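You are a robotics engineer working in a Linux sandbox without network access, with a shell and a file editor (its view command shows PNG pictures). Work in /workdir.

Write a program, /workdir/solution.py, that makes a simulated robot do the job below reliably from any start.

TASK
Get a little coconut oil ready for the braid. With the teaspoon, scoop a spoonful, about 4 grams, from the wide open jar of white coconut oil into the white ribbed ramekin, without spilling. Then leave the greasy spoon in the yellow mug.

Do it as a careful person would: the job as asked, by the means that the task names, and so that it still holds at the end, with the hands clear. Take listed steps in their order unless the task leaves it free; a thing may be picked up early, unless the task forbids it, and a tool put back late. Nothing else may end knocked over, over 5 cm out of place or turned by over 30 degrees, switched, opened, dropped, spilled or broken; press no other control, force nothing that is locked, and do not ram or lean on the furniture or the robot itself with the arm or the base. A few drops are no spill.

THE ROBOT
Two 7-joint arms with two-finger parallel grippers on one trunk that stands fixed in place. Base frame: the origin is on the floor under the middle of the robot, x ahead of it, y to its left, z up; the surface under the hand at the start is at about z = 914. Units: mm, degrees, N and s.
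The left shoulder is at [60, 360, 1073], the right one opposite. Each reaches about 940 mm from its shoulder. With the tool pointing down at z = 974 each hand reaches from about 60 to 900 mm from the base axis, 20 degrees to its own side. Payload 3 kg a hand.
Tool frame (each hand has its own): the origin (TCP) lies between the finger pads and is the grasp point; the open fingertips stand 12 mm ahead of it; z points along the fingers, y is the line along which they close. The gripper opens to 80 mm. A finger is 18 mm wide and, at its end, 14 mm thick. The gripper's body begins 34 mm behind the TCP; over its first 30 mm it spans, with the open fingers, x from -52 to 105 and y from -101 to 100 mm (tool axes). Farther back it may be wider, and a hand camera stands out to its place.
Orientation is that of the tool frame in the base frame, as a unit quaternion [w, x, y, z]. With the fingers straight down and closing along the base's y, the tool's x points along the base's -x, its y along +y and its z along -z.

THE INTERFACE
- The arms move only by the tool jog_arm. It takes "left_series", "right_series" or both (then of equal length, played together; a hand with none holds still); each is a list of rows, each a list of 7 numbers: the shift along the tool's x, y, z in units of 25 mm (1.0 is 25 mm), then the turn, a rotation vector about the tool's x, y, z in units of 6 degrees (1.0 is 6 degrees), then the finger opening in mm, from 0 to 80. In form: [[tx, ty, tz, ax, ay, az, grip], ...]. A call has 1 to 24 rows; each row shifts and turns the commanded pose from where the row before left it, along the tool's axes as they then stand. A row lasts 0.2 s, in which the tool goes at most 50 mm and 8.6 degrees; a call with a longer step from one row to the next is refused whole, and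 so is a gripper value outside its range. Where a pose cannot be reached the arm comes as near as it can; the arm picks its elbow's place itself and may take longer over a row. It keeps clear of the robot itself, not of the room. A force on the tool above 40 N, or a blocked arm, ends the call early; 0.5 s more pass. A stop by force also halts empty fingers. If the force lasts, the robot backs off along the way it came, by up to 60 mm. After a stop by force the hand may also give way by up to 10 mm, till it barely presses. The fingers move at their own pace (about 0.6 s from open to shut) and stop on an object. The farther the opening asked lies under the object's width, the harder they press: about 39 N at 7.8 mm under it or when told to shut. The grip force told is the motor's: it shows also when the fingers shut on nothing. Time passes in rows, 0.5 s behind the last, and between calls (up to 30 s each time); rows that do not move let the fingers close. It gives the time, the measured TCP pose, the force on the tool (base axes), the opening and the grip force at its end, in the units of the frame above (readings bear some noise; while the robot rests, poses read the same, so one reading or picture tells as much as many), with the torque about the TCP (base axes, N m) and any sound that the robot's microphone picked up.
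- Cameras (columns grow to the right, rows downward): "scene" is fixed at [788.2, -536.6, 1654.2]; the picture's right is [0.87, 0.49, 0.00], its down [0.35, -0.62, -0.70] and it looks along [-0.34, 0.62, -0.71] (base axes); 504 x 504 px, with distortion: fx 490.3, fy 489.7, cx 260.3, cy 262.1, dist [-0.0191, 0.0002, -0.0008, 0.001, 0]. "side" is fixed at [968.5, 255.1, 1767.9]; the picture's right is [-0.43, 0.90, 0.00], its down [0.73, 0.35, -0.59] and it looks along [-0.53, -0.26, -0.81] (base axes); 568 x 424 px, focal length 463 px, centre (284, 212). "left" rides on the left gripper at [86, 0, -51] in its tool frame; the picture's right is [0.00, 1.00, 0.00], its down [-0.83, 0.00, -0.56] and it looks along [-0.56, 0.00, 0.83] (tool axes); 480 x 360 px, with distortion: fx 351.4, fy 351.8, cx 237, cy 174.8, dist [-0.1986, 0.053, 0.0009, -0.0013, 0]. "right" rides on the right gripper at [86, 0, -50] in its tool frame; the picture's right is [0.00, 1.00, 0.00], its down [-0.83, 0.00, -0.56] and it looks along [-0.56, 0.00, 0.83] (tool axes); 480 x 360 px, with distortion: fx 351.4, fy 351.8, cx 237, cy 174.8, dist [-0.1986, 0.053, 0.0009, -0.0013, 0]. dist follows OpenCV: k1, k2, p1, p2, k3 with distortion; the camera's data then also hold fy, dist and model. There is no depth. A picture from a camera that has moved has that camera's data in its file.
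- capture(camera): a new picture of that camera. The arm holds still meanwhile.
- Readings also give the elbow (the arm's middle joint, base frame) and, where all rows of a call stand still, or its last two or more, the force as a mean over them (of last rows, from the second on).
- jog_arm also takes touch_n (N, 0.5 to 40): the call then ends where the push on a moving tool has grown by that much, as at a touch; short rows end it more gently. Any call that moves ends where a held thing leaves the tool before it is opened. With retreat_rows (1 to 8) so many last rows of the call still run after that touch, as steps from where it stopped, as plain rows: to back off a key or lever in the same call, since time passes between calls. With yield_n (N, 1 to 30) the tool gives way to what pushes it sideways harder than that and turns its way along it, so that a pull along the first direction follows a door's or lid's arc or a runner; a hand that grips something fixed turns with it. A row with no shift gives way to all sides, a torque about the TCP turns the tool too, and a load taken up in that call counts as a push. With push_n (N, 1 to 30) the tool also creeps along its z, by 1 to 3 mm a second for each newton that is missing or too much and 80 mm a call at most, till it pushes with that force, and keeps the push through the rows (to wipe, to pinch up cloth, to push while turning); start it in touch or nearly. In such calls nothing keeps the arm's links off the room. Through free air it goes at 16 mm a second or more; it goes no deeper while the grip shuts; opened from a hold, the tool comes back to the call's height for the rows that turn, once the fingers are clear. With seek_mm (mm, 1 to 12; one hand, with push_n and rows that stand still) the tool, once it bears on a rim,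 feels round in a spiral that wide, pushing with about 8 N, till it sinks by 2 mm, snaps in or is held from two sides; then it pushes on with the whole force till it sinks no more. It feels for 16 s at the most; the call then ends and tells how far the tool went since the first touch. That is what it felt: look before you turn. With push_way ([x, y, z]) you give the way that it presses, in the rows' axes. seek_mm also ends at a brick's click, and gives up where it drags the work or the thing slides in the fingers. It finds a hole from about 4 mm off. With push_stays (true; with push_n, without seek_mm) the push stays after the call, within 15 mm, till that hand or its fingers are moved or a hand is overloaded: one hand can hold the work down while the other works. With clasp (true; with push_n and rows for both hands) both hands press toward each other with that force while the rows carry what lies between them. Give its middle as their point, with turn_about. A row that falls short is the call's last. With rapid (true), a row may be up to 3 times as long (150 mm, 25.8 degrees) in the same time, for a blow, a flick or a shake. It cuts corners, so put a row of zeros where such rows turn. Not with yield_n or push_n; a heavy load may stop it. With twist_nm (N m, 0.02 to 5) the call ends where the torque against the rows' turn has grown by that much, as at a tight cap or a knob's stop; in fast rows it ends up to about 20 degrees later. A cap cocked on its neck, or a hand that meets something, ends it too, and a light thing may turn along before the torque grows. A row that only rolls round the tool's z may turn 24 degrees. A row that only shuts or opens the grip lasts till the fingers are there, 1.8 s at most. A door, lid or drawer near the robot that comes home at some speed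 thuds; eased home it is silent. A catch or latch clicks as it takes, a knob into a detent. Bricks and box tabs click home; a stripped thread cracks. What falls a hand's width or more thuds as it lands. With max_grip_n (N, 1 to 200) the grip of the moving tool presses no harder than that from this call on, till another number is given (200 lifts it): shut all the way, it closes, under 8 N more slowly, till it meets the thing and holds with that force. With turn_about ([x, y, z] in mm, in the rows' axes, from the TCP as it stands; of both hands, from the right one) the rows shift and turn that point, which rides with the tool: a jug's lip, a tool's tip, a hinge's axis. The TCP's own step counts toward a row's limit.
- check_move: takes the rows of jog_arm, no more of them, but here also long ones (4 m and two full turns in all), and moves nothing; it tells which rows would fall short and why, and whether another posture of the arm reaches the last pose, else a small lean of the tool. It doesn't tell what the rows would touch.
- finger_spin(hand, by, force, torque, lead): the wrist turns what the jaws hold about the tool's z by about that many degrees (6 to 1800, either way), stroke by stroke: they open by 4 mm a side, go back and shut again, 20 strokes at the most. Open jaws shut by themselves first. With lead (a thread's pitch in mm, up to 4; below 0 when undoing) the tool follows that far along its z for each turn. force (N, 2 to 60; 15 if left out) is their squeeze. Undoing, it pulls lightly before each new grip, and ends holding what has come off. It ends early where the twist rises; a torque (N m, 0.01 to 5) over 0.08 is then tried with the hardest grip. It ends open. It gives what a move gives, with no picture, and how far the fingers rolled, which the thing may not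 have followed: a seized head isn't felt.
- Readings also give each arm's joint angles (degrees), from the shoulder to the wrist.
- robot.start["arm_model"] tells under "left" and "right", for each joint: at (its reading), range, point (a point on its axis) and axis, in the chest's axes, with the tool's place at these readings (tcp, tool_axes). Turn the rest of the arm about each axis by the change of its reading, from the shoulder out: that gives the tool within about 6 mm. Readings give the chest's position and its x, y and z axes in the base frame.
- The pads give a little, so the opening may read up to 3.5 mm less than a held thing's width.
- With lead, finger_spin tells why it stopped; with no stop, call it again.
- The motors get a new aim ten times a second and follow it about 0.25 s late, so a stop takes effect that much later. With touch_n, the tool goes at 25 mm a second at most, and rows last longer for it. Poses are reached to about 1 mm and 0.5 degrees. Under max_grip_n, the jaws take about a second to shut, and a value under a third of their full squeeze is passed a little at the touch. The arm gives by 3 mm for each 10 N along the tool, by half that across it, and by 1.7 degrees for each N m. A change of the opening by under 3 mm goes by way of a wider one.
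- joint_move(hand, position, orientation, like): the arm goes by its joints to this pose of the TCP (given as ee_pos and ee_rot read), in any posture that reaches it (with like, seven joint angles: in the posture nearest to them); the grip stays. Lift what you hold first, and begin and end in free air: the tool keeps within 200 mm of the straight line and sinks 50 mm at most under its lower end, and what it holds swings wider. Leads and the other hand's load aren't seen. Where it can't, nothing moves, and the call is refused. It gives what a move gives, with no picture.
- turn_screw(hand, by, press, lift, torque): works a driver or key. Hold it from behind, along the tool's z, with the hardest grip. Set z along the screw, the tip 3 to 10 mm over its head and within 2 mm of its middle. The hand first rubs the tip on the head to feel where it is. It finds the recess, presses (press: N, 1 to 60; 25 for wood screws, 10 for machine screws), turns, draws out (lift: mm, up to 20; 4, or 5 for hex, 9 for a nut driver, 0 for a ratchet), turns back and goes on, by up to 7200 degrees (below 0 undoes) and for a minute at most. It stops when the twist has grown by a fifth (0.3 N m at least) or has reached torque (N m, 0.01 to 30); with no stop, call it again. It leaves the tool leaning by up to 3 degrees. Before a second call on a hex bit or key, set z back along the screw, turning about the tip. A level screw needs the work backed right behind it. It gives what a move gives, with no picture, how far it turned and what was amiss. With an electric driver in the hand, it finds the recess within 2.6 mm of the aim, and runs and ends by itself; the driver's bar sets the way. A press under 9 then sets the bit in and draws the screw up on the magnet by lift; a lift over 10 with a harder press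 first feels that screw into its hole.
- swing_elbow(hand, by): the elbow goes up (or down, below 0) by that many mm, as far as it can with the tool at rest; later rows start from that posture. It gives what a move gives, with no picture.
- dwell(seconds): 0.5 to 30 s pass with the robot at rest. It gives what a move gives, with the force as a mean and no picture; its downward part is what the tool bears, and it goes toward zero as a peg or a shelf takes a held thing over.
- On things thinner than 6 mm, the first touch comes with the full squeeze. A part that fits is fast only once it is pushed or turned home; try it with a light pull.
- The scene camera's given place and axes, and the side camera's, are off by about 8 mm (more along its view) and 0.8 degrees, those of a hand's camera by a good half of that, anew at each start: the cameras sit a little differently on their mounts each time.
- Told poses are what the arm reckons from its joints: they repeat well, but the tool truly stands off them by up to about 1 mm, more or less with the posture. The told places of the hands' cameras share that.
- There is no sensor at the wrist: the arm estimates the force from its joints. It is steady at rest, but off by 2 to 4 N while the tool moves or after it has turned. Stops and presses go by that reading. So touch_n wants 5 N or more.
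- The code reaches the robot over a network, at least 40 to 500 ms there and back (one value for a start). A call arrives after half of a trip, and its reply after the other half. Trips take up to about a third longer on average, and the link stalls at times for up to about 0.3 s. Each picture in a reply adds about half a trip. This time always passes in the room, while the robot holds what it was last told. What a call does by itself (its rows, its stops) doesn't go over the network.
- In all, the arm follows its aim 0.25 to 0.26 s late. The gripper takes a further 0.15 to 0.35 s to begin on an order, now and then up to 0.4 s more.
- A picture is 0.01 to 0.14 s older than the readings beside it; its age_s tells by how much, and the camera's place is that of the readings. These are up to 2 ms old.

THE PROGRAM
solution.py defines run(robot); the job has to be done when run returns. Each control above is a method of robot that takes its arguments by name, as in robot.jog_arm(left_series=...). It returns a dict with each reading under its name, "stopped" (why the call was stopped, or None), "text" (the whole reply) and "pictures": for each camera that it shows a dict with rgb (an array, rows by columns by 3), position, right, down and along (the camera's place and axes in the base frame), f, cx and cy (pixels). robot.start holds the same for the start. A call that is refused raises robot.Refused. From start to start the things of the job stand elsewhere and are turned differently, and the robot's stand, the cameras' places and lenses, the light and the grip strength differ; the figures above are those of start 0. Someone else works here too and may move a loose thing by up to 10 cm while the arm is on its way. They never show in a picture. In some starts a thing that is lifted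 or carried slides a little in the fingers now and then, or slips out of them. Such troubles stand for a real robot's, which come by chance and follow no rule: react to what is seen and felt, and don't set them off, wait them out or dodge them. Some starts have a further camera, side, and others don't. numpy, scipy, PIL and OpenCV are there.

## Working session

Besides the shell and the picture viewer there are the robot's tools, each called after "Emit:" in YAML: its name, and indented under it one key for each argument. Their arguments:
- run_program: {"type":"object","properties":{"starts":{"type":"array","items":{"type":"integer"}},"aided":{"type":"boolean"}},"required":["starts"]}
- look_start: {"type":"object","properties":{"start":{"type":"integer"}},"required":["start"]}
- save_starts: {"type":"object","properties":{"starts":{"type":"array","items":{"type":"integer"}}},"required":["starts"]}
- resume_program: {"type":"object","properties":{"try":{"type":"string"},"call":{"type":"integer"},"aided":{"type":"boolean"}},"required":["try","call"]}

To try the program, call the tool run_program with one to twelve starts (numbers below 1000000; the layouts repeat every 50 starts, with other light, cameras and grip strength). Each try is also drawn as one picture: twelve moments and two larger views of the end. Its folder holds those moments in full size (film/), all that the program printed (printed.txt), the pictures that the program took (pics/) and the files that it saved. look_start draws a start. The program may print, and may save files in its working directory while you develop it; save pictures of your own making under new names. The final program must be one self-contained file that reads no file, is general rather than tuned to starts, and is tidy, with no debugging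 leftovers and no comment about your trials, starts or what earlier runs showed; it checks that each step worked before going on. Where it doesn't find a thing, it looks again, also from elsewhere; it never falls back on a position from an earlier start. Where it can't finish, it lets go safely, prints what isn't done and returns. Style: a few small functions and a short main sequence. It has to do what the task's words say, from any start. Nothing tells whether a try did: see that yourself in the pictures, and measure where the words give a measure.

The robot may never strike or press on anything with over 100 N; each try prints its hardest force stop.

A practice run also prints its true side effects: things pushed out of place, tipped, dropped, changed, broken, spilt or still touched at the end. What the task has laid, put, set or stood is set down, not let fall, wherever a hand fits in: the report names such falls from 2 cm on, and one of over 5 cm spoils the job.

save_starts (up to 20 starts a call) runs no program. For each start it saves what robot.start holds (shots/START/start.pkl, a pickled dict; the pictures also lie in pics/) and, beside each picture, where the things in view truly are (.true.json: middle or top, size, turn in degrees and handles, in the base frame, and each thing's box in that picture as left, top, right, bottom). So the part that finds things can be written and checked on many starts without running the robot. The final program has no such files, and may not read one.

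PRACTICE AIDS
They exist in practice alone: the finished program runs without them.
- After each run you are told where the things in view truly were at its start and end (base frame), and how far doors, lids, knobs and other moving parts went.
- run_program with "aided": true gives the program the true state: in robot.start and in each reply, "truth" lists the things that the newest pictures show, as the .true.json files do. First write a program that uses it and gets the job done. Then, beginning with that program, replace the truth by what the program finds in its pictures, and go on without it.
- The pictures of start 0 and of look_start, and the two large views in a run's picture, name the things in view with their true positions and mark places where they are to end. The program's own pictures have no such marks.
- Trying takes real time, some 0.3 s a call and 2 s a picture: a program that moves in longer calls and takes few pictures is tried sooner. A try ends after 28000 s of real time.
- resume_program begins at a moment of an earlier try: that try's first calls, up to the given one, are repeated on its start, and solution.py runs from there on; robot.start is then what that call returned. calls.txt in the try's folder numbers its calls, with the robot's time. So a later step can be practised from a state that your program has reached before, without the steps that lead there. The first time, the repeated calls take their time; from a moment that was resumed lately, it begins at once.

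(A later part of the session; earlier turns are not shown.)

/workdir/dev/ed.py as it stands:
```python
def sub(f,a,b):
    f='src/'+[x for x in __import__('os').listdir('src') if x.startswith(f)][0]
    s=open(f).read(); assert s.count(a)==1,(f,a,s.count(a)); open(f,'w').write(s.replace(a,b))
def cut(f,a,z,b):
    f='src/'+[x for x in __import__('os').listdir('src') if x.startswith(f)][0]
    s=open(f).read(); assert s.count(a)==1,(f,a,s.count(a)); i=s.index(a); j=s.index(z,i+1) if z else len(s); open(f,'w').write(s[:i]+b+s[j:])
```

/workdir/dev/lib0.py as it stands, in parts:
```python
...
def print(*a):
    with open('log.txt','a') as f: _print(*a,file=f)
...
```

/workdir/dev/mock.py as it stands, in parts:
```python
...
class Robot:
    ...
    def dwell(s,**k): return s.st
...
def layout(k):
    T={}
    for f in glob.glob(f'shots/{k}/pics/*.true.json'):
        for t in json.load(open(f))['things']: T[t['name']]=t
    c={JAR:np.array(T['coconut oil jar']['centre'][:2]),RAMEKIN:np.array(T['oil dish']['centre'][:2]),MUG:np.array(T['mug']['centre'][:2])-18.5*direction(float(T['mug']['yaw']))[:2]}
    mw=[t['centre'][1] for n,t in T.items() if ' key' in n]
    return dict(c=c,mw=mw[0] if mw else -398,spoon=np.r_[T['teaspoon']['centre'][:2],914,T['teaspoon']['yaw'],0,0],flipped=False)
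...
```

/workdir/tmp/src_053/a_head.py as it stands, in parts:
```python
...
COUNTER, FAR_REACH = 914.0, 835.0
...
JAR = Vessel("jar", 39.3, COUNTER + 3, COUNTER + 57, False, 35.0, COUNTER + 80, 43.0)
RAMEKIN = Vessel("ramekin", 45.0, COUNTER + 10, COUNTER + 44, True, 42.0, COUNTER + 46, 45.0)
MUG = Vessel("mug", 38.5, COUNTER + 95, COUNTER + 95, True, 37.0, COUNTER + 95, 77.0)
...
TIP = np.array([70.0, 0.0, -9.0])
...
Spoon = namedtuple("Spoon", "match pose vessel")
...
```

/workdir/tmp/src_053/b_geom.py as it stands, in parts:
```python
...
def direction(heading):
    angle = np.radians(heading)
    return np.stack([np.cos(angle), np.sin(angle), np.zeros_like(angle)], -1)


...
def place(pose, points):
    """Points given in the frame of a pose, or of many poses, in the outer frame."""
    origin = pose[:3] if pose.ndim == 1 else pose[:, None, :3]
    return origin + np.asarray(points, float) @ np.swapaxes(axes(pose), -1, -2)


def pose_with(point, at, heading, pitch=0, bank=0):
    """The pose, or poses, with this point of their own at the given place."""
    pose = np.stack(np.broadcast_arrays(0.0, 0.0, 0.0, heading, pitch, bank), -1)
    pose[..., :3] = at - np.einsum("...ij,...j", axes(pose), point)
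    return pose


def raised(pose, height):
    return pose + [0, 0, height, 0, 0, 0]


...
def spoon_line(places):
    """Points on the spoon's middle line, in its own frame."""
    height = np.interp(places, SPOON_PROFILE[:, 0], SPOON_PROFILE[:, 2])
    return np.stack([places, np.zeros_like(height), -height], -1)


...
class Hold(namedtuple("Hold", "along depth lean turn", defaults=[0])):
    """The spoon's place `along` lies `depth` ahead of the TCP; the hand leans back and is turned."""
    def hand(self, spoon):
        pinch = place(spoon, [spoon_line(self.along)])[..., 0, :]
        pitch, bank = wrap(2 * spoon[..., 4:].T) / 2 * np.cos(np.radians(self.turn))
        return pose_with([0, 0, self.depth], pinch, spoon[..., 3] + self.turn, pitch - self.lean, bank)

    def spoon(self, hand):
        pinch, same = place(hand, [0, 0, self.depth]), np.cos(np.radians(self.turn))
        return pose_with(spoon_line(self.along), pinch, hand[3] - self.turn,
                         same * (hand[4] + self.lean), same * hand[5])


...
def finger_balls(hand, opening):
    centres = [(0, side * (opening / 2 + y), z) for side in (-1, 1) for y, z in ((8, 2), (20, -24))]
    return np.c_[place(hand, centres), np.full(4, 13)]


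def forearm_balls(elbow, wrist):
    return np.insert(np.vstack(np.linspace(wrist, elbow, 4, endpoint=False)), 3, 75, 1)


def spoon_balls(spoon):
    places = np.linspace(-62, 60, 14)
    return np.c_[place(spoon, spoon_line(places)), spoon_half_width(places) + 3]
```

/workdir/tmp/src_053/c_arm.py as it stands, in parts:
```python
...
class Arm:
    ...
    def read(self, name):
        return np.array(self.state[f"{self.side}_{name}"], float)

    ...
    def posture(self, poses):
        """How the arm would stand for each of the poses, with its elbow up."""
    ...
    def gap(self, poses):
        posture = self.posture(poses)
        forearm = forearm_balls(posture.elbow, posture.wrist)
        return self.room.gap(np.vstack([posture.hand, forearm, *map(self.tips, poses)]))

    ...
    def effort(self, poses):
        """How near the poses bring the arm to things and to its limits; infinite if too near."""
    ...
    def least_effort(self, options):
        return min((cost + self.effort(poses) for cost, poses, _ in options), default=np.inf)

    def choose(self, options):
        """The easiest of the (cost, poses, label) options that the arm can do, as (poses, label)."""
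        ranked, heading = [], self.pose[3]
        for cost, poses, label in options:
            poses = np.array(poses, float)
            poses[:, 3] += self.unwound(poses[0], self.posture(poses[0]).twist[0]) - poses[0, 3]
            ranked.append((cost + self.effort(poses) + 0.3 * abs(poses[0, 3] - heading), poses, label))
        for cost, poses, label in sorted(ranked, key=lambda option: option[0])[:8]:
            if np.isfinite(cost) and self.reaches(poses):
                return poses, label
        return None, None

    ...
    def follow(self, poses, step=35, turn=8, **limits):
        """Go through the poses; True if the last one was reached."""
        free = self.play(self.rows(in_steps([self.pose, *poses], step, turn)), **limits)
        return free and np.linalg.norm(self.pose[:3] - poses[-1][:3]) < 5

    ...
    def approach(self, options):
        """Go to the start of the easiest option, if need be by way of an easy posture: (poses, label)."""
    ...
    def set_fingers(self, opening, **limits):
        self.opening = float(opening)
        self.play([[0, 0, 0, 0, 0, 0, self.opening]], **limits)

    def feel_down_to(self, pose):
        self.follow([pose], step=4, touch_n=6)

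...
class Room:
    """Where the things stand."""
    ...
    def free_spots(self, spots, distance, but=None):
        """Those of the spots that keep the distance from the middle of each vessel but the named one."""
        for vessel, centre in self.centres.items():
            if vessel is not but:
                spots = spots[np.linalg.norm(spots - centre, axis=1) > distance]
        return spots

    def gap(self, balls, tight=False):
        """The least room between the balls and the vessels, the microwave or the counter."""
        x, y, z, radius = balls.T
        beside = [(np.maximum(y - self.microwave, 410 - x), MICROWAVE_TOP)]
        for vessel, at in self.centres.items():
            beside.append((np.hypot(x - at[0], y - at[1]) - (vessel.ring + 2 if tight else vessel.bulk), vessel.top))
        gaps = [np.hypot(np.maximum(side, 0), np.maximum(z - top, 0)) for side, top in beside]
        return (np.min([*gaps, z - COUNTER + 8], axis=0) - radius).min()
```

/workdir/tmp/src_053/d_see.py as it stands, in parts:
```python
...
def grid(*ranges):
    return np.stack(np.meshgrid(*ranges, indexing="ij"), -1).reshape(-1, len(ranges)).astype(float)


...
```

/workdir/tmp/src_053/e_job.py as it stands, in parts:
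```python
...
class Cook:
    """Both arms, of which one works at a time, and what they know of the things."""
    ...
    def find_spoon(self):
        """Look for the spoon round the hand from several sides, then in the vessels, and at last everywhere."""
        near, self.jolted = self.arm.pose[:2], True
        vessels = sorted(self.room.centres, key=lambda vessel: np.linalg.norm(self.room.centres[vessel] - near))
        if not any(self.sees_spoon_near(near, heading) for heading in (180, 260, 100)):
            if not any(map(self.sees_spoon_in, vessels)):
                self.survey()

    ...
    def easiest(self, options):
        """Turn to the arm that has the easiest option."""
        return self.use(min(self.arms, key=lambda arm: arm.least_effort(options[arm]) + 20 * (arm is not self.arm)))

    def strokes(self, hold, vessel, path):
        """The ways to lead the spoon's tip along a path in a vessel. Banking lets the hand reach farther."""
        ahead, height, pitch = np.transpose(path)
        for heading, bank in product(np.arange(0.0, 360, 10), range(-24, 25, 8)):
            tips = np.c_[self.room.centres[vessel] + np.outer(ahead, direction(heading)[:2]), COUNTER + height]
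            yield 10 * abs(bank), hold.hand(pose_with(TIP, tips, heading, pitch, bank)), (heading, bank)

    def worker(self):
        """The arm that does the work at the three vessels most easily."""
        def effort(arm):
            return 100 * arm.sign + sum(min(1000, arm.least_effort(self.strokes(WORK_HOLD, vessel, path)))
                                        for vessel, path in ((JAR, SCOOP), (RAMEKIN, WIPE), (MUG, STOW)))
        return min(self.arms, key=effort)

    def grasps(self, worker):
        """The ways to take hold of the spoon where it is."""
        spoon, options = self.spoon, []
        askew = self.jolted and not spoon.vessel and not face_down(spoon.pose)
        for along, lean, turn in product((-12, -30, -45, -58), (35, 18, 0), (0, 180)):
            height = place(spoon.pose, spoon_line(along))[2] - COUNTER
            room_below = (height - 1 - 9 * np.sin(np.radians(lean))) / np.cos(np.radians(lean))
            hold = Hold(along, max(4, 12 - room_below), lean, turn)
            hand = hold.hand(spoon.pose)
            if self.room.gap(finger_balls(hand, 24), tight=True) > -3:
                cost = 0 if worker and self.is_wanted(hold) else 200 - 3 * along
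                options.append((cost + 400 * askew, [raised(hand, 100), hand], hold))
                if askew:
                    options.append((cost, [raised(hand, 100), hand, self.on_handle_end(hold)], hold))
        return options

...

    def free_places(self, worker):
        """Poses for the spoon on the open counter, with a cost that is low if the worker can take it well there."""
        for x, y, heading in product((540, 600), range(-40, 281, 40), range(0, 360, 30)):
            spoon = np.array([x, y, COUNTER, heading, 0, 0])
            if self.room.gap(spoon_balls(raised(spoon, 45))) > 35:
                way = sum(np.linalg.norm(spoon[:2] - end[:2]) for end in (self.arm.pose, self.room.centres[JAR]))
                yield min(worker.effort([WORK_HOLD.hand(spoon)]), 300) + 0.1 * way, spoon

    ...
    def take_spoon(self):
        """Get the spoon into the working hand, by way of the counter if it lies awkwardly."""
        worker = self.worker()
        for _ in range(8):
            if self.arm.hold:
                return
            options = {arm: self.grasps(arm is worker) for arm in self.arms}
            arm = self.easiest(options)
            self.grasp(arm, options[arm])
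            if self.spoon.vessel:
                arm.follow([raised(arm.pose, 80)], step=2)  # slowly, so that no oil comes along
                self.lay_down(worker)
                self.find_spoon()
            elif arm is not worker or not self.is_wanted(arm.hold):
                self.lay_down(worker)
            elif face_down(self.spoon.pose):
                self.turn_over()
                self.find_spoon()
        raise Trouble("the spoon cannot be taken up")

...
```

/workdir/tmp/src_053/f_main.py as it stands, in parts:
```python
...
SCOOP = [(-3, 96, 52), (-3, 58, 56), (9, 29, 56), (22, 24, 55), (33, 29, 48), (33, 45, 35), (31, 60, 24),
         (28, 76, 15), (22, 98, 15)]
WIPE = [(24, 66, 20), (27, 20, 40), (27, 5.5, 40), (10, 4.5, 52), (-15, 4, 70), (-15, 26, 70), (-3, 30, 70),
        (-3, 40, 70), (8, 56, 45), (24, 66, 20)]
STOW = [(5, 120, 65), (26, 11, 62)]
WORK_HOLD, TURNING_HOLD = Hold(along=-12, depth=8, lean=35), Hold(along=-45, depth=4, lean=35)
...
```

```bash
cd /workdir && cat dev/mock.py; cat dev/resume.py; cat dev/layouts.py
```

```text
"""kinematic mock with perfect perception, for the logic and the planner"""
import sys,pickle,glob,json,traceback
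exec(''.join(open(f).read() for f in sorted(glob.glob('src/*.py'))))
np.set_printoptions(precision=0,suppress=True,linewidth=200)
S0=pickle.load(open('shots/0/start.pkl','rb'))
class Refused(Exception): pass
class FakeView:
    def __init__(s,*a): pass
    def set_mount(s,m): pass
View=FakeView
camera_mount=lambda *a:None; aligned_mount=lambda *a:None
fit_vessel=lambda views,v,g:(W['c'][v],0.8); microwave_front=lambda v:W['mw']
def fit_spoon(*a,**k): return Spoon(0.8,np.r_[W['spoon'][:2],914,W['spoon'][3],0,0],None)
fit_propped=lambda views,v,c:Spoon(0.6,W['spoon'].copy(),v)
fit_oval=lambda v,p,reach:13. if reach>25 else 10.7*(np.linalg.norm(p[:2]-W['c'][JAR])<40)
def refit_spoon(v,s):
    p=s.copy(); p[:2]=W['spoon'][:2]; p[3]=s[3]+wrap(W['spoon'][3]-s[3]); return Spoon((0.9 if W['flipped'] else 0.8) if face_down(s)==W['flipped'] else 0.4,p,None)
fit_hold=lambda v,h,hold:(hold,0.7)
class Robot:
    Refused=Refused
    def __init__(s): s.start=dict(S0); s.st=dict(S0); s.n=0; s.rows=0
    def capture(s,camera): return {'pictures':{camera:None}}
    def dwell(s,**k): return s.st
    def go(s,kw,move):
        side='left' if 'left_series' in kw else 'right'; rows=kw[side+'_series']; arm=W['cook'].arms[side=='right']
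        if not 1<=len(rows)<=24: raise Refused('rows')
        p=np.array(s.st[side+'_ee_pos']); R=Rotation.from_quat(np.roll(s.st[side+'_ee_rot'],-1)); short=False; q7=s.st[side+'_joint angles'][6]
        for r in np.array(rows):
            if move and (np.linalg.norm(r[:3])>2 or np.linalg.norm(r[3:6])*6>8.6): raise Refused('long')
            p=p+R.apply(r[:3]*25); R=R*Rotation.from_rotvec(r[3:6]*6,degrees=True)
            pose=np.r_[p,Rotation.from_matrix(R.as_matrix()*[1,-1,-1]).as_euler('ZXY',degrees=True)[[0,2,1]]]; po=arm.posture(pose); po=Posture(po.hand,*[x[0] for x in po[1:]])
            if po.span>724: short=True
            if move:
                W['gap']=min(W['gap'],W['room'].gap(po.hand)); W['fore']=min(W.get('fore',999),W['room'].gap(forearm_balls(po.elbow,po.wrist))); W['span']=max(W['span'],po.span); W['bend']=min(W['bend'],po.bend)
                q7+=wrap(po.twist-45-q7); W['twist']=max(W['twist'],abs(q7+45))
        if not move: return {side+' hand would fall short':1} if short else {}
        s.rows+=len(rows)+4; g=rows[-1][6]
        s.st=dict(s.st,**{side+'_ee_pos':p,side+'_ee_rot':np.roll(R.as_quat(),1),side+'_width':max(g,6) if arm.hold else g,side+'_joint angles':[0]*6+[q7],'stopped':None,side+'_elbow':po.elbow})
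        if arm.hold: W['spoon']=arm.hold.spoon(pose)
        if kw.get('max_grip_n',200)<10:
            W['flipped']=False; W['spoon']=pose_with(spoon_line(-45),np.r_[pose[:2],917],pose[3]+180,0.); W['spoon'][2]=914
        return s.st
    def jog_arm(s,**kw): return s.go(kw,True)
    def check_move(s,**kw): return s.go(kw,False)
_i=Cook.__init__
def i(c,r): W['cook']=c; _i(c,r)
Cook.__init__=i
for n in ('grasp','lay_down','turn_over','drag_clear'):
    if hasattr(Cook,n):
        def w(c,*a,f=getattr(Cook,n),n=n): W['log']+=n[0]+c.arm.side[0].upper()+' '; return f(c,*a)
        setattr(Cook,n,w)
def layout(k):
    T={}
    for f in glob.glob(f'shots/{k}/pics/*.true.json'):
        for t in json.load(open(f))['things']: T[t['name']]=t
    c={JAR:np.array(T['coconut oil jar']['centre'][:2]),RAMEKIN:np.array(T['oil dish']['centre'][:2]),MUG:np.array(T['mug']['centre'][:2])-18.5*direction(float(T['mug']['yaw']))[:2]}
    mw=[t['centre'][1] for n,t in T.items() if ' key' in n]
    return dict(c=c,mw=mw[0] if mw else -398,spoon=np.r_[T['teaspoon']['centre'][:2],914,T['teaspoon']['yaw'],0,0],flipped=False)
def trial(L,name):
    global W
    W=dict(L,gap=99,span=0,twist=0,bend=180,log=''); W['room']=Room(); W['room'].centres=dict(L['c']); W['room'].microwave=L['mw']; r=Robot()
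    try: run(r)
    except Exception: traceback.print_exc()
    print(name,W['log'],W['cook'].arm.side,f"gap {W['gap']:.0f} fore {W['fore']:.0f} span {W['span']:.0f} twist {W['twist']:.0f} bend {W['bend']:.0f} t {r.rows*0.2:.0f}",flush=True)
if __name__=='__main__':
    for k in sys.argv[2:]: trial(dict(layout(int(k)),flipped=sys.argv[1]=='f'),k)
import pickle as _pk
def resumed(robot,d,call):
    D=[e for e in _pk.load(open(f'/workdir/runs/{d}/data.pkl','rb')) if e['n']<=call]
    S0=_pk.load(open('/workdir/shots/0/start.pkl','rb'))
    robot.start={**S0,**robot.start,'pictures':S0['pictures']}
    cook=Cook(robot)
    for a in cook.arms: a.mount=Frame(*[e for e in D if e['side']==a.side][-1]['mount'])
    e=D[-1]; cook.arm=cook.arms[e['side']=='right']; cook.room.centres={v:e['centres'][v.name] for v in (JAR,RAMEKIN,MUG)}; cook.room.microwave=-345
    cook.spoon=Spoon(1,np.zeros(6),None)
    if e['hold']: cook.arm.hold=Hold(*e['hold'][:4]); cook.arm.opening=0.; cook.check_hold()
    return cook
import json,glob,pickle,os
for i in sorted(int(d) for d in os.listdir('shots')):
    T={}
    for f in glob.glob(f'shots/{i}/pics/*.true.json'):
        for t in json.load(open(f))['things']: T[t['name']]=t
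    s=pickle.load(open(f'shots/{i}/start.pkl','rb'))
    print(i, 'side' in s['pictures'], s['left_ee_pos'], s['right_ee_pos'], s['chest position'], s['pictures']['scene']['position'])
    for n,t in T.items():
        if 'key' in n and n!='pizza key': continue
        print('    ',n,t['centre'],t.get('size'),t.get('yaw'),t.get('foot_top_z'),t.get('handles'))
```

```bash
cd /workdir && cat > dev/t71.py <<'EOF'
__name__='x'; exec(open('dev/mock.py').read())
def margins(k,hold,shift=0):
    global W
    W=L=layout(k); c=Cook(Robot()); c.room.centres=dict(L['c']); c.room.microwave=L['mw']+12
    out={}
    for arm in c.arms:
        for v,path in ((JAR,SCOOP),(RAMEKIN,WIPE),(MUG,STOW)):
            e=np.array([cost+arm.effort(p) for cost,p,_ in c.strokes(hold,v,path)])
            out[arm.side[0]+v.name[0]]=(int(np.isfinite(e).sum()),e.min())
    return c.worker().side[0],out
for k in range(50):
    w,o=margins(k,WORK_HOLD); _,o2=margins(k,Hold(-5,8,35)); _,o3=margins(k,Hold(-12,8,48))
    n=[min(x[w+v][0] for x in (o,o2,o3)) for v in 'jrm']
    if min(n)<15: print(k,w,*[f"{a}:{b[0]}/{b[1]:.0f}" for a,b in o.items()],'slid',[o2[w+v][0] for v in 'jrm'],'tilt',[o3[w+v][0] for v in 'jrm'],{v.name[0]:c.round().astype(int).tolist() for v,c in layout(k)['c'].items()},layout(k)['mw'],flush=True)
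EOF
timeout 570 python dev/t71.py
```

```text
5 r lj:161/0 lr:0/inf lm:89/67 rj:164/0 rr:10/203 rm:127/67 slid [154, 4, 78] tilt [159, 8, 198] {'j': [495, -29], 'r': [777, -179], 'm': [623, -150]} -398.0
6 r lj:24/159 lr:8/242 lm:0/inf rj:169/0 rr:55/0 rm:25/159 slid [153, 54, 8] tilt [138, 62, 32] {'j': [607, -233], 'r': [738, -149], 'm': [579, -366]} -448.0
7 r lj:55/59 lr:72/0 lm:9/242 rj:167/15 rr:35/25 rm:13/217 slid [156, 36, 5] tilt [77, 40, 14] {'j': [647, -116], 'r': [685, 39], 'm': [634, -274]} -348.0
11 r lj:53/69 lr:7/246 lm:0/inf rj:151/71 rr:10/317 rm:29/165 slid [141, 10, 14] tilt [110, 9, 52] {'j': [614, -159], 'r': [820, -18], 'm': [743, -240]} -348.0
23 r lj:184/0 lr:35/21 lm:0/inf rj:151/0 rr:36/64 rm:5/265 slid [163, 33, 5] tilt [106, 35, 16] {'j': [574, 44], 'r': [714, 3], 'm': [711, -283]} -348.0
26 r lj:183/0 lr:17/187 lm:0/inf rj:180/0 rr:63/67 rm:31/162 slid [176, 55, 14] tilt [169, 53, 51] {'j': [517, -10], 'r': [677, -172], 'm': [708, -310]} -398.0
29 r lj:115/0 lr:51/4 lm:0/inf rj:180/0 rr:33/36 rm:25/152 slid [175, 36, 14] tilt [168, 34, 40] {'j': [572, -96], 'r': [710, 18], 'm': [773, -308]} -398.0
30 r lj:68/27 lr:0/inf lm:0/inf rj:180/0 rr:3/312 rm:47/111 slid [182, 1, 23] tilt [122, 4, 92] {'j': [635, -104], 'r': [826, -283], 'm': [676, -341]} -448.0
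37 r lj:63/44 lr:76/0 lm:0/inf rj:26/149 rr:140/15 rm:21/184 slid [28, 142, 14] tilt [26, 130, 28] {'j': [742, 58], 'r': [609, -71], 'm': [784, -251]} -348.0
38 r lj:120/0 lr:22/159 lm:0/inf rj:180/0 rr:7/273 rm:21/186 slid [182, 7, 15] tilt [125, 7, 21] {'j': [606, -47], 'r': [804, 53], 'm': [818, -229]} -348.0
39 r lj:175/0 lr:3/295 lm:10/346 rj:179/0 rr:4/248 rm:103/67 slid [176, 3, 70] tilt [171, 4, 172] {'j': [491, 17], 'r': [832, -31], 'm': [737, -193]} -398.0
41 r lj:91/0 lr:0/inf lm:0/inf rj:171/0 rr:39/86 rm:14/185 slid [169, 40, 9] tilt [145, 34, 21] {'j': [450, -240], 'r': [786, -242], 'm': [605, -378]} -448.0
43 r lj:150/0 lr:37/39 lm:57/123 rj:172/0 rr:15/192 rm:71/127 slid [171, 15, 42] tilt [117, 13, 150] {'j': [588, -13], 'r': [738, 46], 'm': [667, -196]} -348.0
45 r lj:144/0 lr:0/inf lm:85/67 rj:158/0 rr:8/216 rm:126/67 slid [137, 4, 65] tilt [153, 5, 201] {'j': [505, -115], 'r': [781, -98], 'm': [629, -155]} -398.0
47 r lj:105/0 lr:0/inf lm:0/inf rj:159/0 rr:3/270 rm:114/71 slid [163, 2, 71] tilt [111, 4, 186] {'j': [624, -48], 'r': [838, -81], 'm': [727, -222]} -448.0
```

```bash
cd /workdir && cat > dev/t72.py <<'EOF'
__name__='x'; exec(open('dev/mock.py').read())
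def table(k,v,path,hold=WORK_HOLD,side=1):
    global W
    W=L=layout(k); c=Cook(Robot()); c.room.centres=dict(L['c']); c.room.microwave=L['mw']+12; arm=c.arms[side]
    ahead, height, pitch = np.transpose(path); print(k,v.name)
    for bank in range(-40,41,8):
        s=''
        for heading in np.arange(0.,360,5):
            tips = np.c_[c.room.centres[v] + np.outer(ahead, direction(heading)[:2]), COUNTER + height]
            po=arm.posture(hold.hand(pose_with(TIP, tips, heading, pitch, bank)))
            r=Room(); r.microwave=c.room.microwave
            bad=''.join(ch for ch,b in (('s',po.span.max()>722),('t',np.abs(po.twist).max()>155),('b',po.bend.min()<30),('w',r.gap(po.hand)<2),('f',c.room.gap(forearm_balls(po.elbow,po.wrist))<2),('v',c.room.gap(po.hand)<2)) if b)
            s+=bad[0] if bad else '#'
        print(f'{bank:4}',s.replace('s','.'))
table(45,RAMEKIN,WIPE); table(47,RAMEKIN,WIPE); table(30,RAMEKIN,WIPE); table(23,MUG,STOW); table(7,MUG,STOW)
EOF
timeout 570 python dev/t72.py
```

```text
45 ramekin
 -40 ..........vvbttttttttttttttttbbbbb......................................
 -32 ...........tttttttttttttttttbbbbbb......................................
 -24 ............ttttttttttttttvvbbbb........................................
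 -16 ..............ttttttttttvvvvvv#.........................................
  -8 ................ttttttvvvvv#............................................
   0 ....................#####...............................#####...........
   8 .....................................................#vvvvvvvvvvv.......
  16 ..................................................##vvvvvvvvvvvvvvv.....
  24 .................................................bbbbvvvvvvvvvvvvvvvv...
  32 ...............................................bbbbbbbbbbbbbbbbbbbbbbf..
  40 ...............................................bbbbbbbbbbbbbbbbbbbbbbff.
47 ramekin
 -40 .............tttttttttttttttbbb.........................................
 -32 ..............tttttttttttttbb...........................................
 -24 ................tttttttttvvv............................................
 -16 ...................tttvvv...............................................
  -8 ........................................................................
   0 ........................................................................
   8 ........................................................................
  16 ........................................................###vvv..........
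  24 .....................................................vvv#vvvvvvvv.......
  32 ...................................................bbbbbvvvvvvvvbbv.....
  40 ..................................................bbbbbbbbbbbbbbbbbb....
30 ramekin
 -40 .......vvbbtttttttttttttttbbbbb.........................................
 -32 ........tttttttttttttttttbbbbb..........................................
 -24 .........ttttttttttttttwwbbbb...........................................
 -16 ...........ttttttttttwwwwww.............................................
  -8 ..............tttttffffff...............................................
   0 .................ffff.................................wwwf..............
   8 ..................................................###wwwwwwwww..........
  16 ................................................vv##vwwwwwwwwwww........
  24 ..............................................bbbbvvvwwwwwwwwwwwww......
  32 .............................................bbbbbbbbbbbbbbbbbbbbbw.....
  40 ............................................bbbbbbbbbbbbbbbbbbbbbbbw....
23 mug
 -40 .vvvvvvvvvvvvvttttttttttttbbbbbbbbwwwwwwwwwwwwwwww......................
 -32 .vvvvvvvvvvttttttttttttttbbbbbbbbbbwwwwwwwwwwwwwwwww....................
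 -24 .vvvvvvvvttttttttttttttbbbbbbbbbbbbbwwwwwwwwwwwwwwwwwwww................
 -16 wwwwwwwtttttttttttttttwwwwwbbbbbbbbbwwwwwwwwwwwwwwwwwwwwwwwww...........
  -8 wwwwwwttttttttttttttwwwwwwwwwwwwbbbbbwwwwwwwwwwwwwwwwwwwwwwwwwwwwwwwwwww
   0 wwwwwtttttttttttttwwwwwwwwwwwwwwwwwwwwwwwwwwwwwwwwwwwwwwwwwwwwwwwwwwwwww
   8 wwwwwttttttttttttwww####wwwwwwwwwwwwwwwbbbbwwwwwwwwwwwwwwwwwwwwwwwwwwwww
  16 wwww..........twwww#######wwwwwwwwwwwwwwbbbbbbbbbwwwwwwwwwwwwwwwwwwwwwww
  24 www.................vvvvvvvvvvvvvvvvvffwbbbbbbbbbbbbwwwwwwwwwwwwwwwwwwww
  32 www....................vvvvvvvvvvvvvvvvffbbbbbbbbbbbbbwwwwwwwwwwwwwwwwww
  40 ww........................vvvvvvvvvvvvvvvfbbbbbbbbbbbbbbwwwwwwwwwwwwwwww
7 mug
 -40 vvvvvvvvvvvvvvvvtttttttttttbbbbbbbwwwwwwwwwwwwwwwwwwwwwwww.........vvvvv
 -32 vvvvvvvvvvvvvtttttttttttttbbbbbbbbbwwwwwwwwwwwwwwwwwwwwwwwwwwwwffffvvvvv
 -24 vvvvvvvvvvvtttttttttttttbbbbbbbbbbbbbwwwwwwwwwwwwwwwwwwwwwwwwwwwfvvvvvvv
 -16 wwwwwww##ttttttttttttttwwwbbbbbbbbbbbbwwwwwwwwwwwwwwwwwwwwwwwwwwwwwwwwww
  -8 wwwwwwwtttttttttttttt#fwwwwwwwbbbbbbbbbwwwwwwwwwwwwwwwwwwwwwwwwwwwwwwwww
   0 wwwwwwtttttttttttttt####wwwwwwwwwwbbbbbbbbwwwwwwwwwwwwwwwwwwwwwwwwwwwwww
   8 wwwwwttttttttttttt########wwwwwwwwwwwbbbbbbbbbwwwwwwwwwwwwwwwwwwwwwwwwww
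  16 wwwwwtttttttttttt#############wwwwwwwwwbbbbbbbbbbbwwwwwwwwwwwwwwwwwwwwww
  24 wwwttttttttttttwwvvvvvvvvvvvvvvvvvvvvvffbbbbbbbbbbbbbwwwwwwwwwwwwwwwwwww
  32 wwttttttttttttwwwwvvvvvvvvvvvvvvvvvvvvvvfbbbbbbbbbbbbbbwwwwwwwwwwwwwwwww
  40 wtttttttt..........vvvvvvvvvvvvvvvvvvvvvvfbbbbbbbbbbbbbbwwwwwwwwwwwwwwww
```

```bash
cd /workdir && grep -l "def drag_clear" runs/*/solution.py | cut -d/ -f2 | tr '\n' ' '; echo; grep -l "> drag_clear" runs/*/log.txt; f=$(grep -l "def drag_clear" runs/*/solution.py | tail -1); awk '/def drag_clear/{p=1;print;next} p&&/^    def /{exit} p' $f; for r in dev/r1.py dev/r2.py dev/r3.py dev/r4.py; do echo "## $r"; cat $r; done
```

```text
## dev/r1.py
def run(robot):
    cook=resumed(robot,'038_start166',67); cook.arm.hold=None; cook.arm.opening=80.; cook.room.microwave=-390
    cook.find_spoon()
    cook.persist(Cook.take_spoon)
    cook.check_hold()
## dev/r2.py
def drop_over(cook,vessel,shift=(0,0,0)):
    done=[]
    def step(c):
        if not done:
            done.append(1); c.locate(vessel); a=c.arm
            p=a.pose; p[:3]+=shift[0]*direction(p[3])+shift[1]*direction(p[3]+90)+[0,0,shift[2]]; a.follow([p])
            log('DROP',vessel,a.hold.spoon(a.pose))
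            a.state=a.robot.jog_arm(**{a.side+'_series':[[0,0,0,0,0,0,20]]}); a.set_fingers(0)
        c.take_spoon()
    cook.persist(step)
def run(robot):
    cook=resumed(robot,'038_start160',44); cook.room.microwave=-390; cook.arm.hold=WORK_HOLD; cook.arm.opening=0.
    try:
        drop_over(cook,RAMEKIN,(0,0,-25))
        drop_over(cook,JAR,(0,0,-10))
        cook.persist(serve_oil); cook.persist(stow_spoon)
    except Trouble as t: print(t)
## dev/r3.py
def run(robot):
    cook=resumed(robot,'041_start160',103); cook.room.microwave=-390
    try:
        cook.jolted=True; assert cook.sees_spoon_in(JAR)
        cook.persist(serve_oil); cook.persist(stow_spoon)
    except Trouble as t: print(t)
## dev/r4.py
N2=[(-3, 96, 52), (-3, 58, 56), (9, 29, 56), (22, 24, 55), (33, 29, 48), (33, 45, 35), (31, 60, 24), (28, 76, 15), (22, 98, 15)]
def run(robot):
    cook=resumed(robot,'038_start158',67); cook.room.microwave=-390
    cook.carry_to(JAR)
    for dz,pace in 3*[(0,4.4),(-2,4.4),(0,5.2),(-2,5.2),(2,5.2),(0,6)]:
        cook.stroke(JAR,np.add(N2,(0,dz,0)),pace); robot.dwell(seconds=4); g=cook.weigh_load(); h=cook.arm.hold
        print(dz,pace,round(g,1),np.round(h[:3],1))
    cook.carry_to(JAR)
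```

```bash
cd /workdir && cat > dev/t73.py <<'EOF'
__name__='x'; exec(open('dev/mock.py').read())
rng=np.random.default_rng(0)
def clipped(path,lo,hi): p=np.array(path,float); p[:,2]=np.clip(p[:,2],lo,hi); return p
for k,v in [(k,RAMEKIN) for k in (5,11,30,38,39,43,45,47)] if sys.argv[1]=='r' else [(k,MUG) for k in (6,7,11,23,26,29,37,38,41)]+[(37,JAR)]:
    W=L=layout(k); c=Cook(Robot()); arm=c.arms[1]; R=[]
    for i in range(16):
        c.room.centres={u:x+rng.normal(0,2 if u is v else 4,2) for u,x in L['c'].items()}; c.room.microwave=L['mw']+rng.uniform(2,16)
        hold=Hold(rng.uniform(-15,-3 if v is not MUG else 6),8,rng.uniform(31,42 if i%2 else 52))
        P={RAMEKIN:[WIPE,clipped(WIPE,40,90),clipped(WIPE,40,60)],MUG:[np.add(STOW,(0,0.6*(hold.along+12),0)),np.add(STOW,(0,0.6*(hold.along+12),10))],JAR:[SCOOP]}[v]
        E=[np.array([cost+arm.effort(p) for cost,p,_ in c.strokes(hold,v,path)]) for path in P]
        R.append([(np.isfinite(e).sum(),e.min()) for e in E])
    R=np.array(R); print(k,v.name,*[f"| n {R[:,j,0].min():.0f}..{np.median(R[:,j,0]):.0f} effort {np.median(R[:,j,1]):.0f}..{R[:,j,1].max():.0f}" for j in range(R.shape[1])],flush=True)
EOF
(timeout 570 python dev/t73.py r > tmp/s0.txt & timeout 570 python dev/t73.py m > tmp/s1.txt; wait); cat tmp/s0.txt tmp/s1.txt
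```

```text
5 ramekin | n 2..8 effort 220..270 | n 23..28 effort 120..155 | n 40..64 effort 99..122
11 ramekin | n 7..10 effort 311..333 | n 16..18 effort 274..293 | n 22..26 effort 236..258
30 ramekin | n 1..2 effort 318..359 | n 5..11 effort 171..246 | n 14..27 effort 140..164
38 ramekin | n 5..7 effort 260..281 | n 13..15 effort 244..263 | n 19..21 effort 233..240
39 ramekin | n 2..4 effort 249..322 | n 3..7 effort 221..269 | n 7..10 effort 207..230
43 ramekin | n 13..15 effort 168..219 | n 26..30 effort 129..159 | n 46..51 effort 128..141
45 ramekin | n 1..4 effort 207..250 | n 13..19 effort 87..146 | n 19..34 effort 78..137
47 ramekin | n 1..3 effort 261..293 | n 3..5 effort 182..254 | n 9..11 effort 179..196
6 mug | n 9..24 effort 102..262 | n 10..21 effort 80..107
7 mug | n 2..12 effort 210..339 | n 7..16 effort 147..191
11 mug | n 17..34 effort 112..173 | n 8..14 effort 94..114
23 mug | n 1..6 effort 264..404 | n 9..22 effort 124..172
26 mug | n 15..36 effort 124..195 | n 15..40 effort 71..99
29 mug | n 22..26 effort 117..155 | n 24..28 effort 69..88
37 mug | n 14..22 effort 157..198 | n 15..24 effort 108..136
38 mug | n 21..24 effort 167..211 | n 22..25 effort 101..124
41 mug | n 5..13 effort 173..342 | n 12..23 effort 75..133
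37 jar | n 25..27 effort 149..157
```

```bash
cd /workdir && python - <<'EOF'
exec(open('dev/ed.py').read())
cut('e','''        """The ways to lead the spoon's tip along a path in a vessel.''','''    def worker(self):''','''        """The ways to lead the spoon's tip along a path in a vessel; banked or steeper ones reach farther."""
        ahead, height, pitch = np.transpose(path)
        for heading, bank, steeper in product(np.arange(0.0, 360, 10), range(-24, 25, 8), (0, 10, 20)):
            tips = np.c_[self.room.centres[vessel] + np.outer(ahead, direction(heading)[:2]), COUNTER + height]
            spoons = pose_with(TIP, tips, heading, np.maximum(pitch, pitch.min() + steeper), bank)
            yield 10 * abs(bank) + 7 * steeper, hold.hand(spoons), (heading, bank, steeper)

''')
sub('c','key=lambda option: option[0])[:8]','key=lambda option: option[0])[:16]')
EOF
cat > dev/t74.py <<'EOF'
__name__='x'; exec(open('dev/mock.py').read())
for k in range(int(sys.argv[1]),50,2):
    W=L=layout(k); c=Cook(Robot()); c.room.centres=dict(L['c']); c.room.microwave=L['mw']+8; arm=c.worker(); out=[]
    for v,path in ((JAR,SCOOP),(RAMEKIN,WIPE),(MUG,STOW)):
        e,l=min((cost+arm.effort(p),l) for cost,p,l in c.strokes(WORK_HOLD,v,path))
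        if l[2]: out.append(f'{v.name}{tuple(int(x) for x in l)} {e:.0f}')
    if out or arm.side=='left': print(k,arm.side,*out,end=' | ',flush=True)
EOF
cat > dev/t75.py <<'EOF'
__name__='x'; exec(open('dev/mock.py').read())
from collections import Counter
def drops(n,seed=0):
    global W
    rng=np.random.default_rng(seed)
    while n:
        k=int(rng.integers(50)); W=L=layout(k); room=Room(); room.centres=dict(L['c']); room.microwave=L['mw']+8
        v=(JAR,JAR,RAMEKIN,MUG)[rng.integers(4)]
        pose=np.r_[L['c'][v]+rng.uniform(45,120)*direction(rng.uniform(0,360))[:2],914,rng.uniform(0,360),0,0]; B=spoon_balls(pose)
        if B[:,0].min()<345 or pose[0]>835 or B[:,1].min()<L['mw']+10 or min((np.hypot(*(B[:,:2]-x).T)-u.ring-B[:,3]+3).min() for u,x in L['c'].items())<0: continue
        n-=1; yield k,v,L,room,pose
if sys.argv[1]=='go':
    C=Counter()
    for k,v,L,room,pose in drops(500):
        c=Cook(Robot()); c.room.centres=room.centres; c.room.microwave=room.microwave; c.spoon=Spoon(1,pose,None); c.jolted=True
        best=min([(cost+a.effort(p),h.along,len(p)) for a in c.arms for cost,p,h in c.grasps(a.side=='right')],default=(np.inf,0,0))
        C[(v.name,'none' if not np.isfinite(best[0]) else f"{best[1]}{'' if best[2]==3 else ' nopress'}")]+=1
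    print(sorted(C.items()))
EOF
(timeout 570 python dev/t74.py 0 > tmp/s0.txt & timeout 570 python dev/t74.py 1 > tmp/s1.txt; wait); cat tmp/s0.txt tmp/s1.txt
```

```text
2 right mug(120, 0, 10) 126 | 6 right mug(120, 0, 10) 143 | 18 right mug(120, 0, 10) 115 | 20 right mug(110, 0, 10) 156 | 26 right mug(110, 0, 10) 131 | 30 right ramekin(140, 0, 20) 301 | 34 right mug(130, 0, 10) 102 | 38 right mug(140, 0, 10) 164 | 44 right mug(10, 0, 10) 99 | 3 right mug(110, 0, 10) 128 | 17 right mug(130, 0, 10) 123 | 21 right mug(120, 0, 10) 98 | 23 right mug(110, 0, 10) 188 | 29 right mug(110, 0, 10) 135 | 35 right mug(120, 0, 10) 100 | 37 right mug(130, 0, 10) 172 | 41 right mug(110, 0, 10) 136 | 47 right ramekin(290, 8, 10) 255 | 
```

```bash
cd /workdir && timeout 570 python dev/t75.py go
```

```text
[(('jar', '-12'), 62), (('jar', '-12 nopress'), 50), (('jar', '-30'), 20), (('jar', '-30 nopress'), 2), (('jar', '-45'), 26), (('jar', '-45 nopress'), 3), (('jar', '-58'), 17), (('jar', '-58 nopress'), 6), (('jar', 'none'), 91), (('mug', '-12'), 1), (('mug', '-12 nopress'), 5), (('mug', '-30'), 1), (('mug', '-45'), 1), (('mug', '-58'), 6), (('mug', '-58 nopress'), 2), (('mug', 'none'), 98), (('ramekin', '-12'), 12), (('ramekin', '-12 nopress'), 14), (('ramekin', '-30'), 9), (('ramekin', '-45'), 12), (('ramekin', '-45 nopress'), 1), (('ramekin', '-58'), 10), (('ramekin', '-58 nopress'), 2), (('ramekin', 'none'), 49)]
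```

```bash
cd /workdir && python - <<'EOF'
exec(open('dev/ed.py').read())
sub('e','''    def free_places(self, worker):''','''    def drags(self):
        """The ways to slide the lying spoon to open counter under the shut fingers."""
        shifts = self.room.ways_out(self.spoon.pose)[:5]
        for shift, along, heading, pitch in product(shifts, (-62, -25, 12, 48), range(0, 360, 20), (0, -20, -40)):
            hand = pose_with([9 * np.sign(pitch), 0, 12], place(self.spoon.pose, spoon_line(along)), heading, pitch)
            way = np.linspace(hand, hand + np.pad(shift, (0, 4)), 5)
            fingers = np.vstack([finger_balls(raised(pose, 20), 0) for pose in way])
            if self.room.gap(fingers, tight=True) > 0:
                cost = np.linalg.norm(shift) - 2 * pitch - 10 * min(self.room.gap(fingers), 10) + 150 * (along > 25)
                yield cost, [raised(hand, 110), *way], None

    def drag_clear(self):
        """Slide the spoon out from where the hand has no room to grip it; False if that cannot be done."""
        options = list(self.drags())
        with suppress(Trouble):
            arm = self.easiest({arm: options for arm in self.arms})
            (_, start, *_, end), _ = arm.approach(options)
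            arm.set_fingers(0)
            arm.feel_down_to(raised(start, -2))
            arm.follow([end], step=8, push_n=5)
            arm.follow([raised(end, 110)])
            arm.opening = 80.0
            return True
        return False

    def free_places(self, worker):''')
sub('e','''        for _ in range(8):
            if self.arm.hold:
                return
            options = {arm: self.grasps(arm is worker) for arm in self.arms}
''','''        for _ in range(10):
            if self.arm.hold:
                return
            options = {arm: self.grasps(arm is worker) for arm in self.arms}
            hemmed_in = min(arm.least_effort(options[arm]) for arm in self.arms) > 500
            if hemmed_in and not self.spoon.vessel and self.drag_clear():
                self.find_spoon()
                continue
''')
sub('e','cost + 400 * askew','cost + 550 * askew')
sub('c','''    def gap(self, balls, tight=False):''','''    def ways_out(self, spoon):
        """The shifts that take a lying spoon to open counter, short ones that pass everything first."""
        balls = spoon_balls(raised(spoon, 30))

        def cost(shift):
            swept = np.vstack(np.linspace(balls, balls + np.pad(shift, (0, 2)), 16)[1:])
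            return np.linalg.norm(shift) - 30 * min(self.gap(swept, tight=True), 4)

        goals = self.free_spots(grid(range(420, 781, 40), np.arange(self.microwave + 130, 400, 40)), 170)
        return sorted((shift for shift in goals - spoon[:2] if np.linalg.norm(shift) > 50), key=cost)

    def gap(self, balls, tight=False):''')
s=open('dev/mock.py').read()
s=s.replace("        if arm.hold: W['spoon']=arm.hold.spoon(pose)\n","""        if arm.hold: W['spoon']=arm.hold.spoon(pose)
        if 'push_n' in kw:
            B=spoon_balls(raised(W['spoon'],30)); d=np.r_[(p-p0)[:2],0,0]; g0=W['room'].gap(B,tight=True)
            W['log']+=f"({np.linalg.norm(d):.0f} g{g0:.0f}>{W['room'].gap(np.vstack(np.linspace(B,B+d,20)),tight=True):.0f} p{pose[4]:.0f}) "
            W['spoon']=W['spoon']+np.r_[d,0,0]
""").replace("; short=False;","; short=False; p0=p;").replace("cook'].arms[side=='right']","cook'].arms[side=='right']")
s=s.replace("    def dwell(s,**k): return s.st\n","    def dwell(s,**k): return s.st\n    def swing_elbow(s,**k): return s.st\n")
open('dev/mock.py','w').write(s)
EOF
cat > dev/t76.py <<'EOF'
exec(open('dev/t75.py').read())
import time
C=Counter(); t0=time.time()
for k,v,L,room,pose in drops(int(sys.argv[2]),int(sys.argv[1])):
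    W=dict(L,gap=99,span=0,twist=0,bend=180,log='',room=room,spoon=pose.copy())
    c=Cook(Robot()); c.room.centres=dict(room.centres); c.room.microwave=room.microwave; c.spoon=Spoon(1,pose.copy(),None); c.jolted=True
    c.arm=c.arms[1]; c.worker=lambda: c.arms[1]
    try: c.take_spoon(); r='ok'
    except Trouble as x: r='FAIL'
    C[v.name,r,W['log'].count('(')]+=1
    import re
    bad=any(int(b)<min(int(a),-3)-1 for a,b in re.findall(r'g(-?\d+)>(-?\d+)',W['log']))
    if r!='ok' or bad: print(k,v.name,r,pose[[0,1,3]],pose[:2]-L['c'][v],W['log'][:70],flush=True)
    if time.time()-t0>520: break
print(sorted(C.items()))
EOF
(timeout 575 python dev/t76.py 0 300 > tmp/s0.txt 2>&1 & timeout 575 python dev/t76.py 1 300 > tmp/s1.txt 2>&1; wait); cat tmp/s0.txt tmp/s1.txt | tail -50
```

```text
11 jar FAIL [ 638. -243.  159.] [ 24. -84.] dR gL 
27 jar FAIL [ 619. -210.  247.] [ 27. -48.] dR gL 
15 mug ok [ 430. -232.  194.] [-84. -57.] dR (101 g0>-7 p-40) (101 g18>18 p-40) dL (57 g30>30 p0) gL lL gR 
3 mug FAIL [ 785. -212.  348.] [26. 94.] dR gL 
47 jar FAIL [ 664. -137.   89.] [ 40. -89.] dR gL 
43 jar FAIL [657. -31.  59.] [ 69. -18.] dR gL 
49 ramekin ok [736. -90. 191.] [-42. -64.] dR (103 g1>-7 p0) (103 g-7>-7 p0) gL lL gR 
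33 mug FAIL [ 767. -356.  346.] [ 38. -58.] dR gL 
32 jar FAIL [ 496. -321.  193.] [  4. -89.] dR gL 
13 jar FAIL [ 580. -113.   51.] [103.  58.] dR gL 
22 mug FAIL [ 565. -291.  293.] [-62. -35.] dR gL 
33 mug FAIL [ 739. -373.  359.] [ 10. -75.] dR gL 
25 mug FAIL [ 513. -335.  133.] [-68. -94.] dR gL 
[(('jar', 'FAIL', 0), 15), (('jar', 'ok', 0), 35), (('jar', 'ok', 1), 28), (('jar', 'ok', 2), 6), (('jar', 'ok', 4), 1), (('mug', 'FAIL', 0), 24), (('mug', 'ok', 0), 1), (('mug', 'ok', 1), 9), (('mug', 'ok', 2), 6), (('mug', 'ok', 3), 2), (('ramekin', 'FAIL', 0), 6), (('ramekin', 'ok', 0), 17), (('ramekin', 'ok', 1), 8), (('ramekin', 'ok', 2), 10), (('ramekin', 'ok', 3), 1)]
37 mug FAIL [ 688. -277.  100.] [-96. -25.] dR gL 
4 mug FAIL [630.  44.  71.] [-68. -19.] dR gL 
1 jar FAIL [ 507. -123.  103.] [ 81. -15.] dR gL 
16 jar FAIL [ 682. -240.  287.] [112. -33.] dR gL 
1 jar ok [480. -28. 139.] [54. 80.] dR (108 g8>-7 p0) (108 g-7>-7 p0) gR 
39 mug FAIL [ 784. -141.  139.] [47. 52.] dR gL 
6 jar FAIL [ 631. -336.  330.] [  24. -103.] dR gL 
45 jar FAIL [ 549. -222.  353.] [  44. -107.] dR gL 
1 mug FAIL [ 556. -247.  100.] [-71. -93.] dR gL 
39 mug FAIL [ 784. -157.  142.] [47. 36.] dR gL 
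31 mug FAIL [ 812. -133.  330.] [31. 53.] dR gL 
8 ramekin FAIL [ 678. -171.  194.] [-24. -65.] dR gL 
39 mug FAIL [ 712. -303.  243.] [ -25. -110.] dR gL 
20 mug FAIL [ 785. -245.   76.] [77.  2.] dR gL 
34 mug FAIL [ 758. -208.   40.] [-38.  59.] dR gL 
12 jar FAIL [829. -35.  16.] [ 85. -42.] dR gL 
12 mug FAIL [ 769. -185.  231.] [ 20. -60.] dR gL 
33 mug FAIL [ 721. -219.  348.] [-7. 79.] dR gL 
15 jar FAIL [ 656. -128.   20.] [ 16. -68.] dR gL 
34 jar FAIL [786. -89.  28.] [ 49. -40.] dR gL 
7 jar FAIL [ 649. -233.  166.] [   2. -117.] dR gL 
31 jar FAIL [ 671. -180.  343.] [ 34. -64.] dR gL 
42 ramekin ok [ 783. -195.  218.] [ 18. -73.] dR (168 g15>-7 p0) (168 g30>16 p0) (168 g16>16 p0) gL lL gR 
6 ramekin FAIL [ 740. -205.  209.] [  2. -56.] dR gL 
43 ramekin FAIL [768. -64.   8.] [  30. -110.] dR gL 
28 mug FAIL [ 670. -328.  271.] [-62.   7.] dR gL 
7 jar FAIL [ 656. -226.  167.] [   9. -110.] dR gL 
32 mug FAIL [ 717. -332.  188.] [-67. -88.] dR gL 
34 ramekin ok [ 677. -277.  237.] [ 21. -90.] dR (116 g12>-7 p-20) (108 g4>4 p-20) gR 
46 ramekin FAIL [738. -99.   1.] [ -6. -57.] dR gL 
7 mug FAIL [ 647. -176.  169.] [13. 98.] dR gL 
10 ramekin FAIL [ 754. -181.    4.] [  9. -87.] dR gL 
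45 jar FAIL [ 556. -202.   89.] [ 51. -87.] dR gL 
27 mug FAIL [650. -94.  89.] [-79.  24.] dR gL 
47 ramekin FAIL [ 781. -121.  131.] [-57. -40.] dR gL 
[(('jar', 'FAIL', 0), 11), (('jar', 'ok', 0), 49), (('jar', 'ok', 1), 35), (('jar', 'ok', 2), 4), (('mug', 'FAIL', 0), 15), (('mug', 'ok', 0), 7), (('mug', 'ok', 1), 16), (('mug', 'ok', 2), 4), (('ramekin', 'FAIL', 0), 6), (('ramekin', 'ok', 0), 21), (('ramekin', 'ok', 1), 18), (('ramekin', 'ok', 2), 5), (('ramekin', 'ok', 3), 1)]
```

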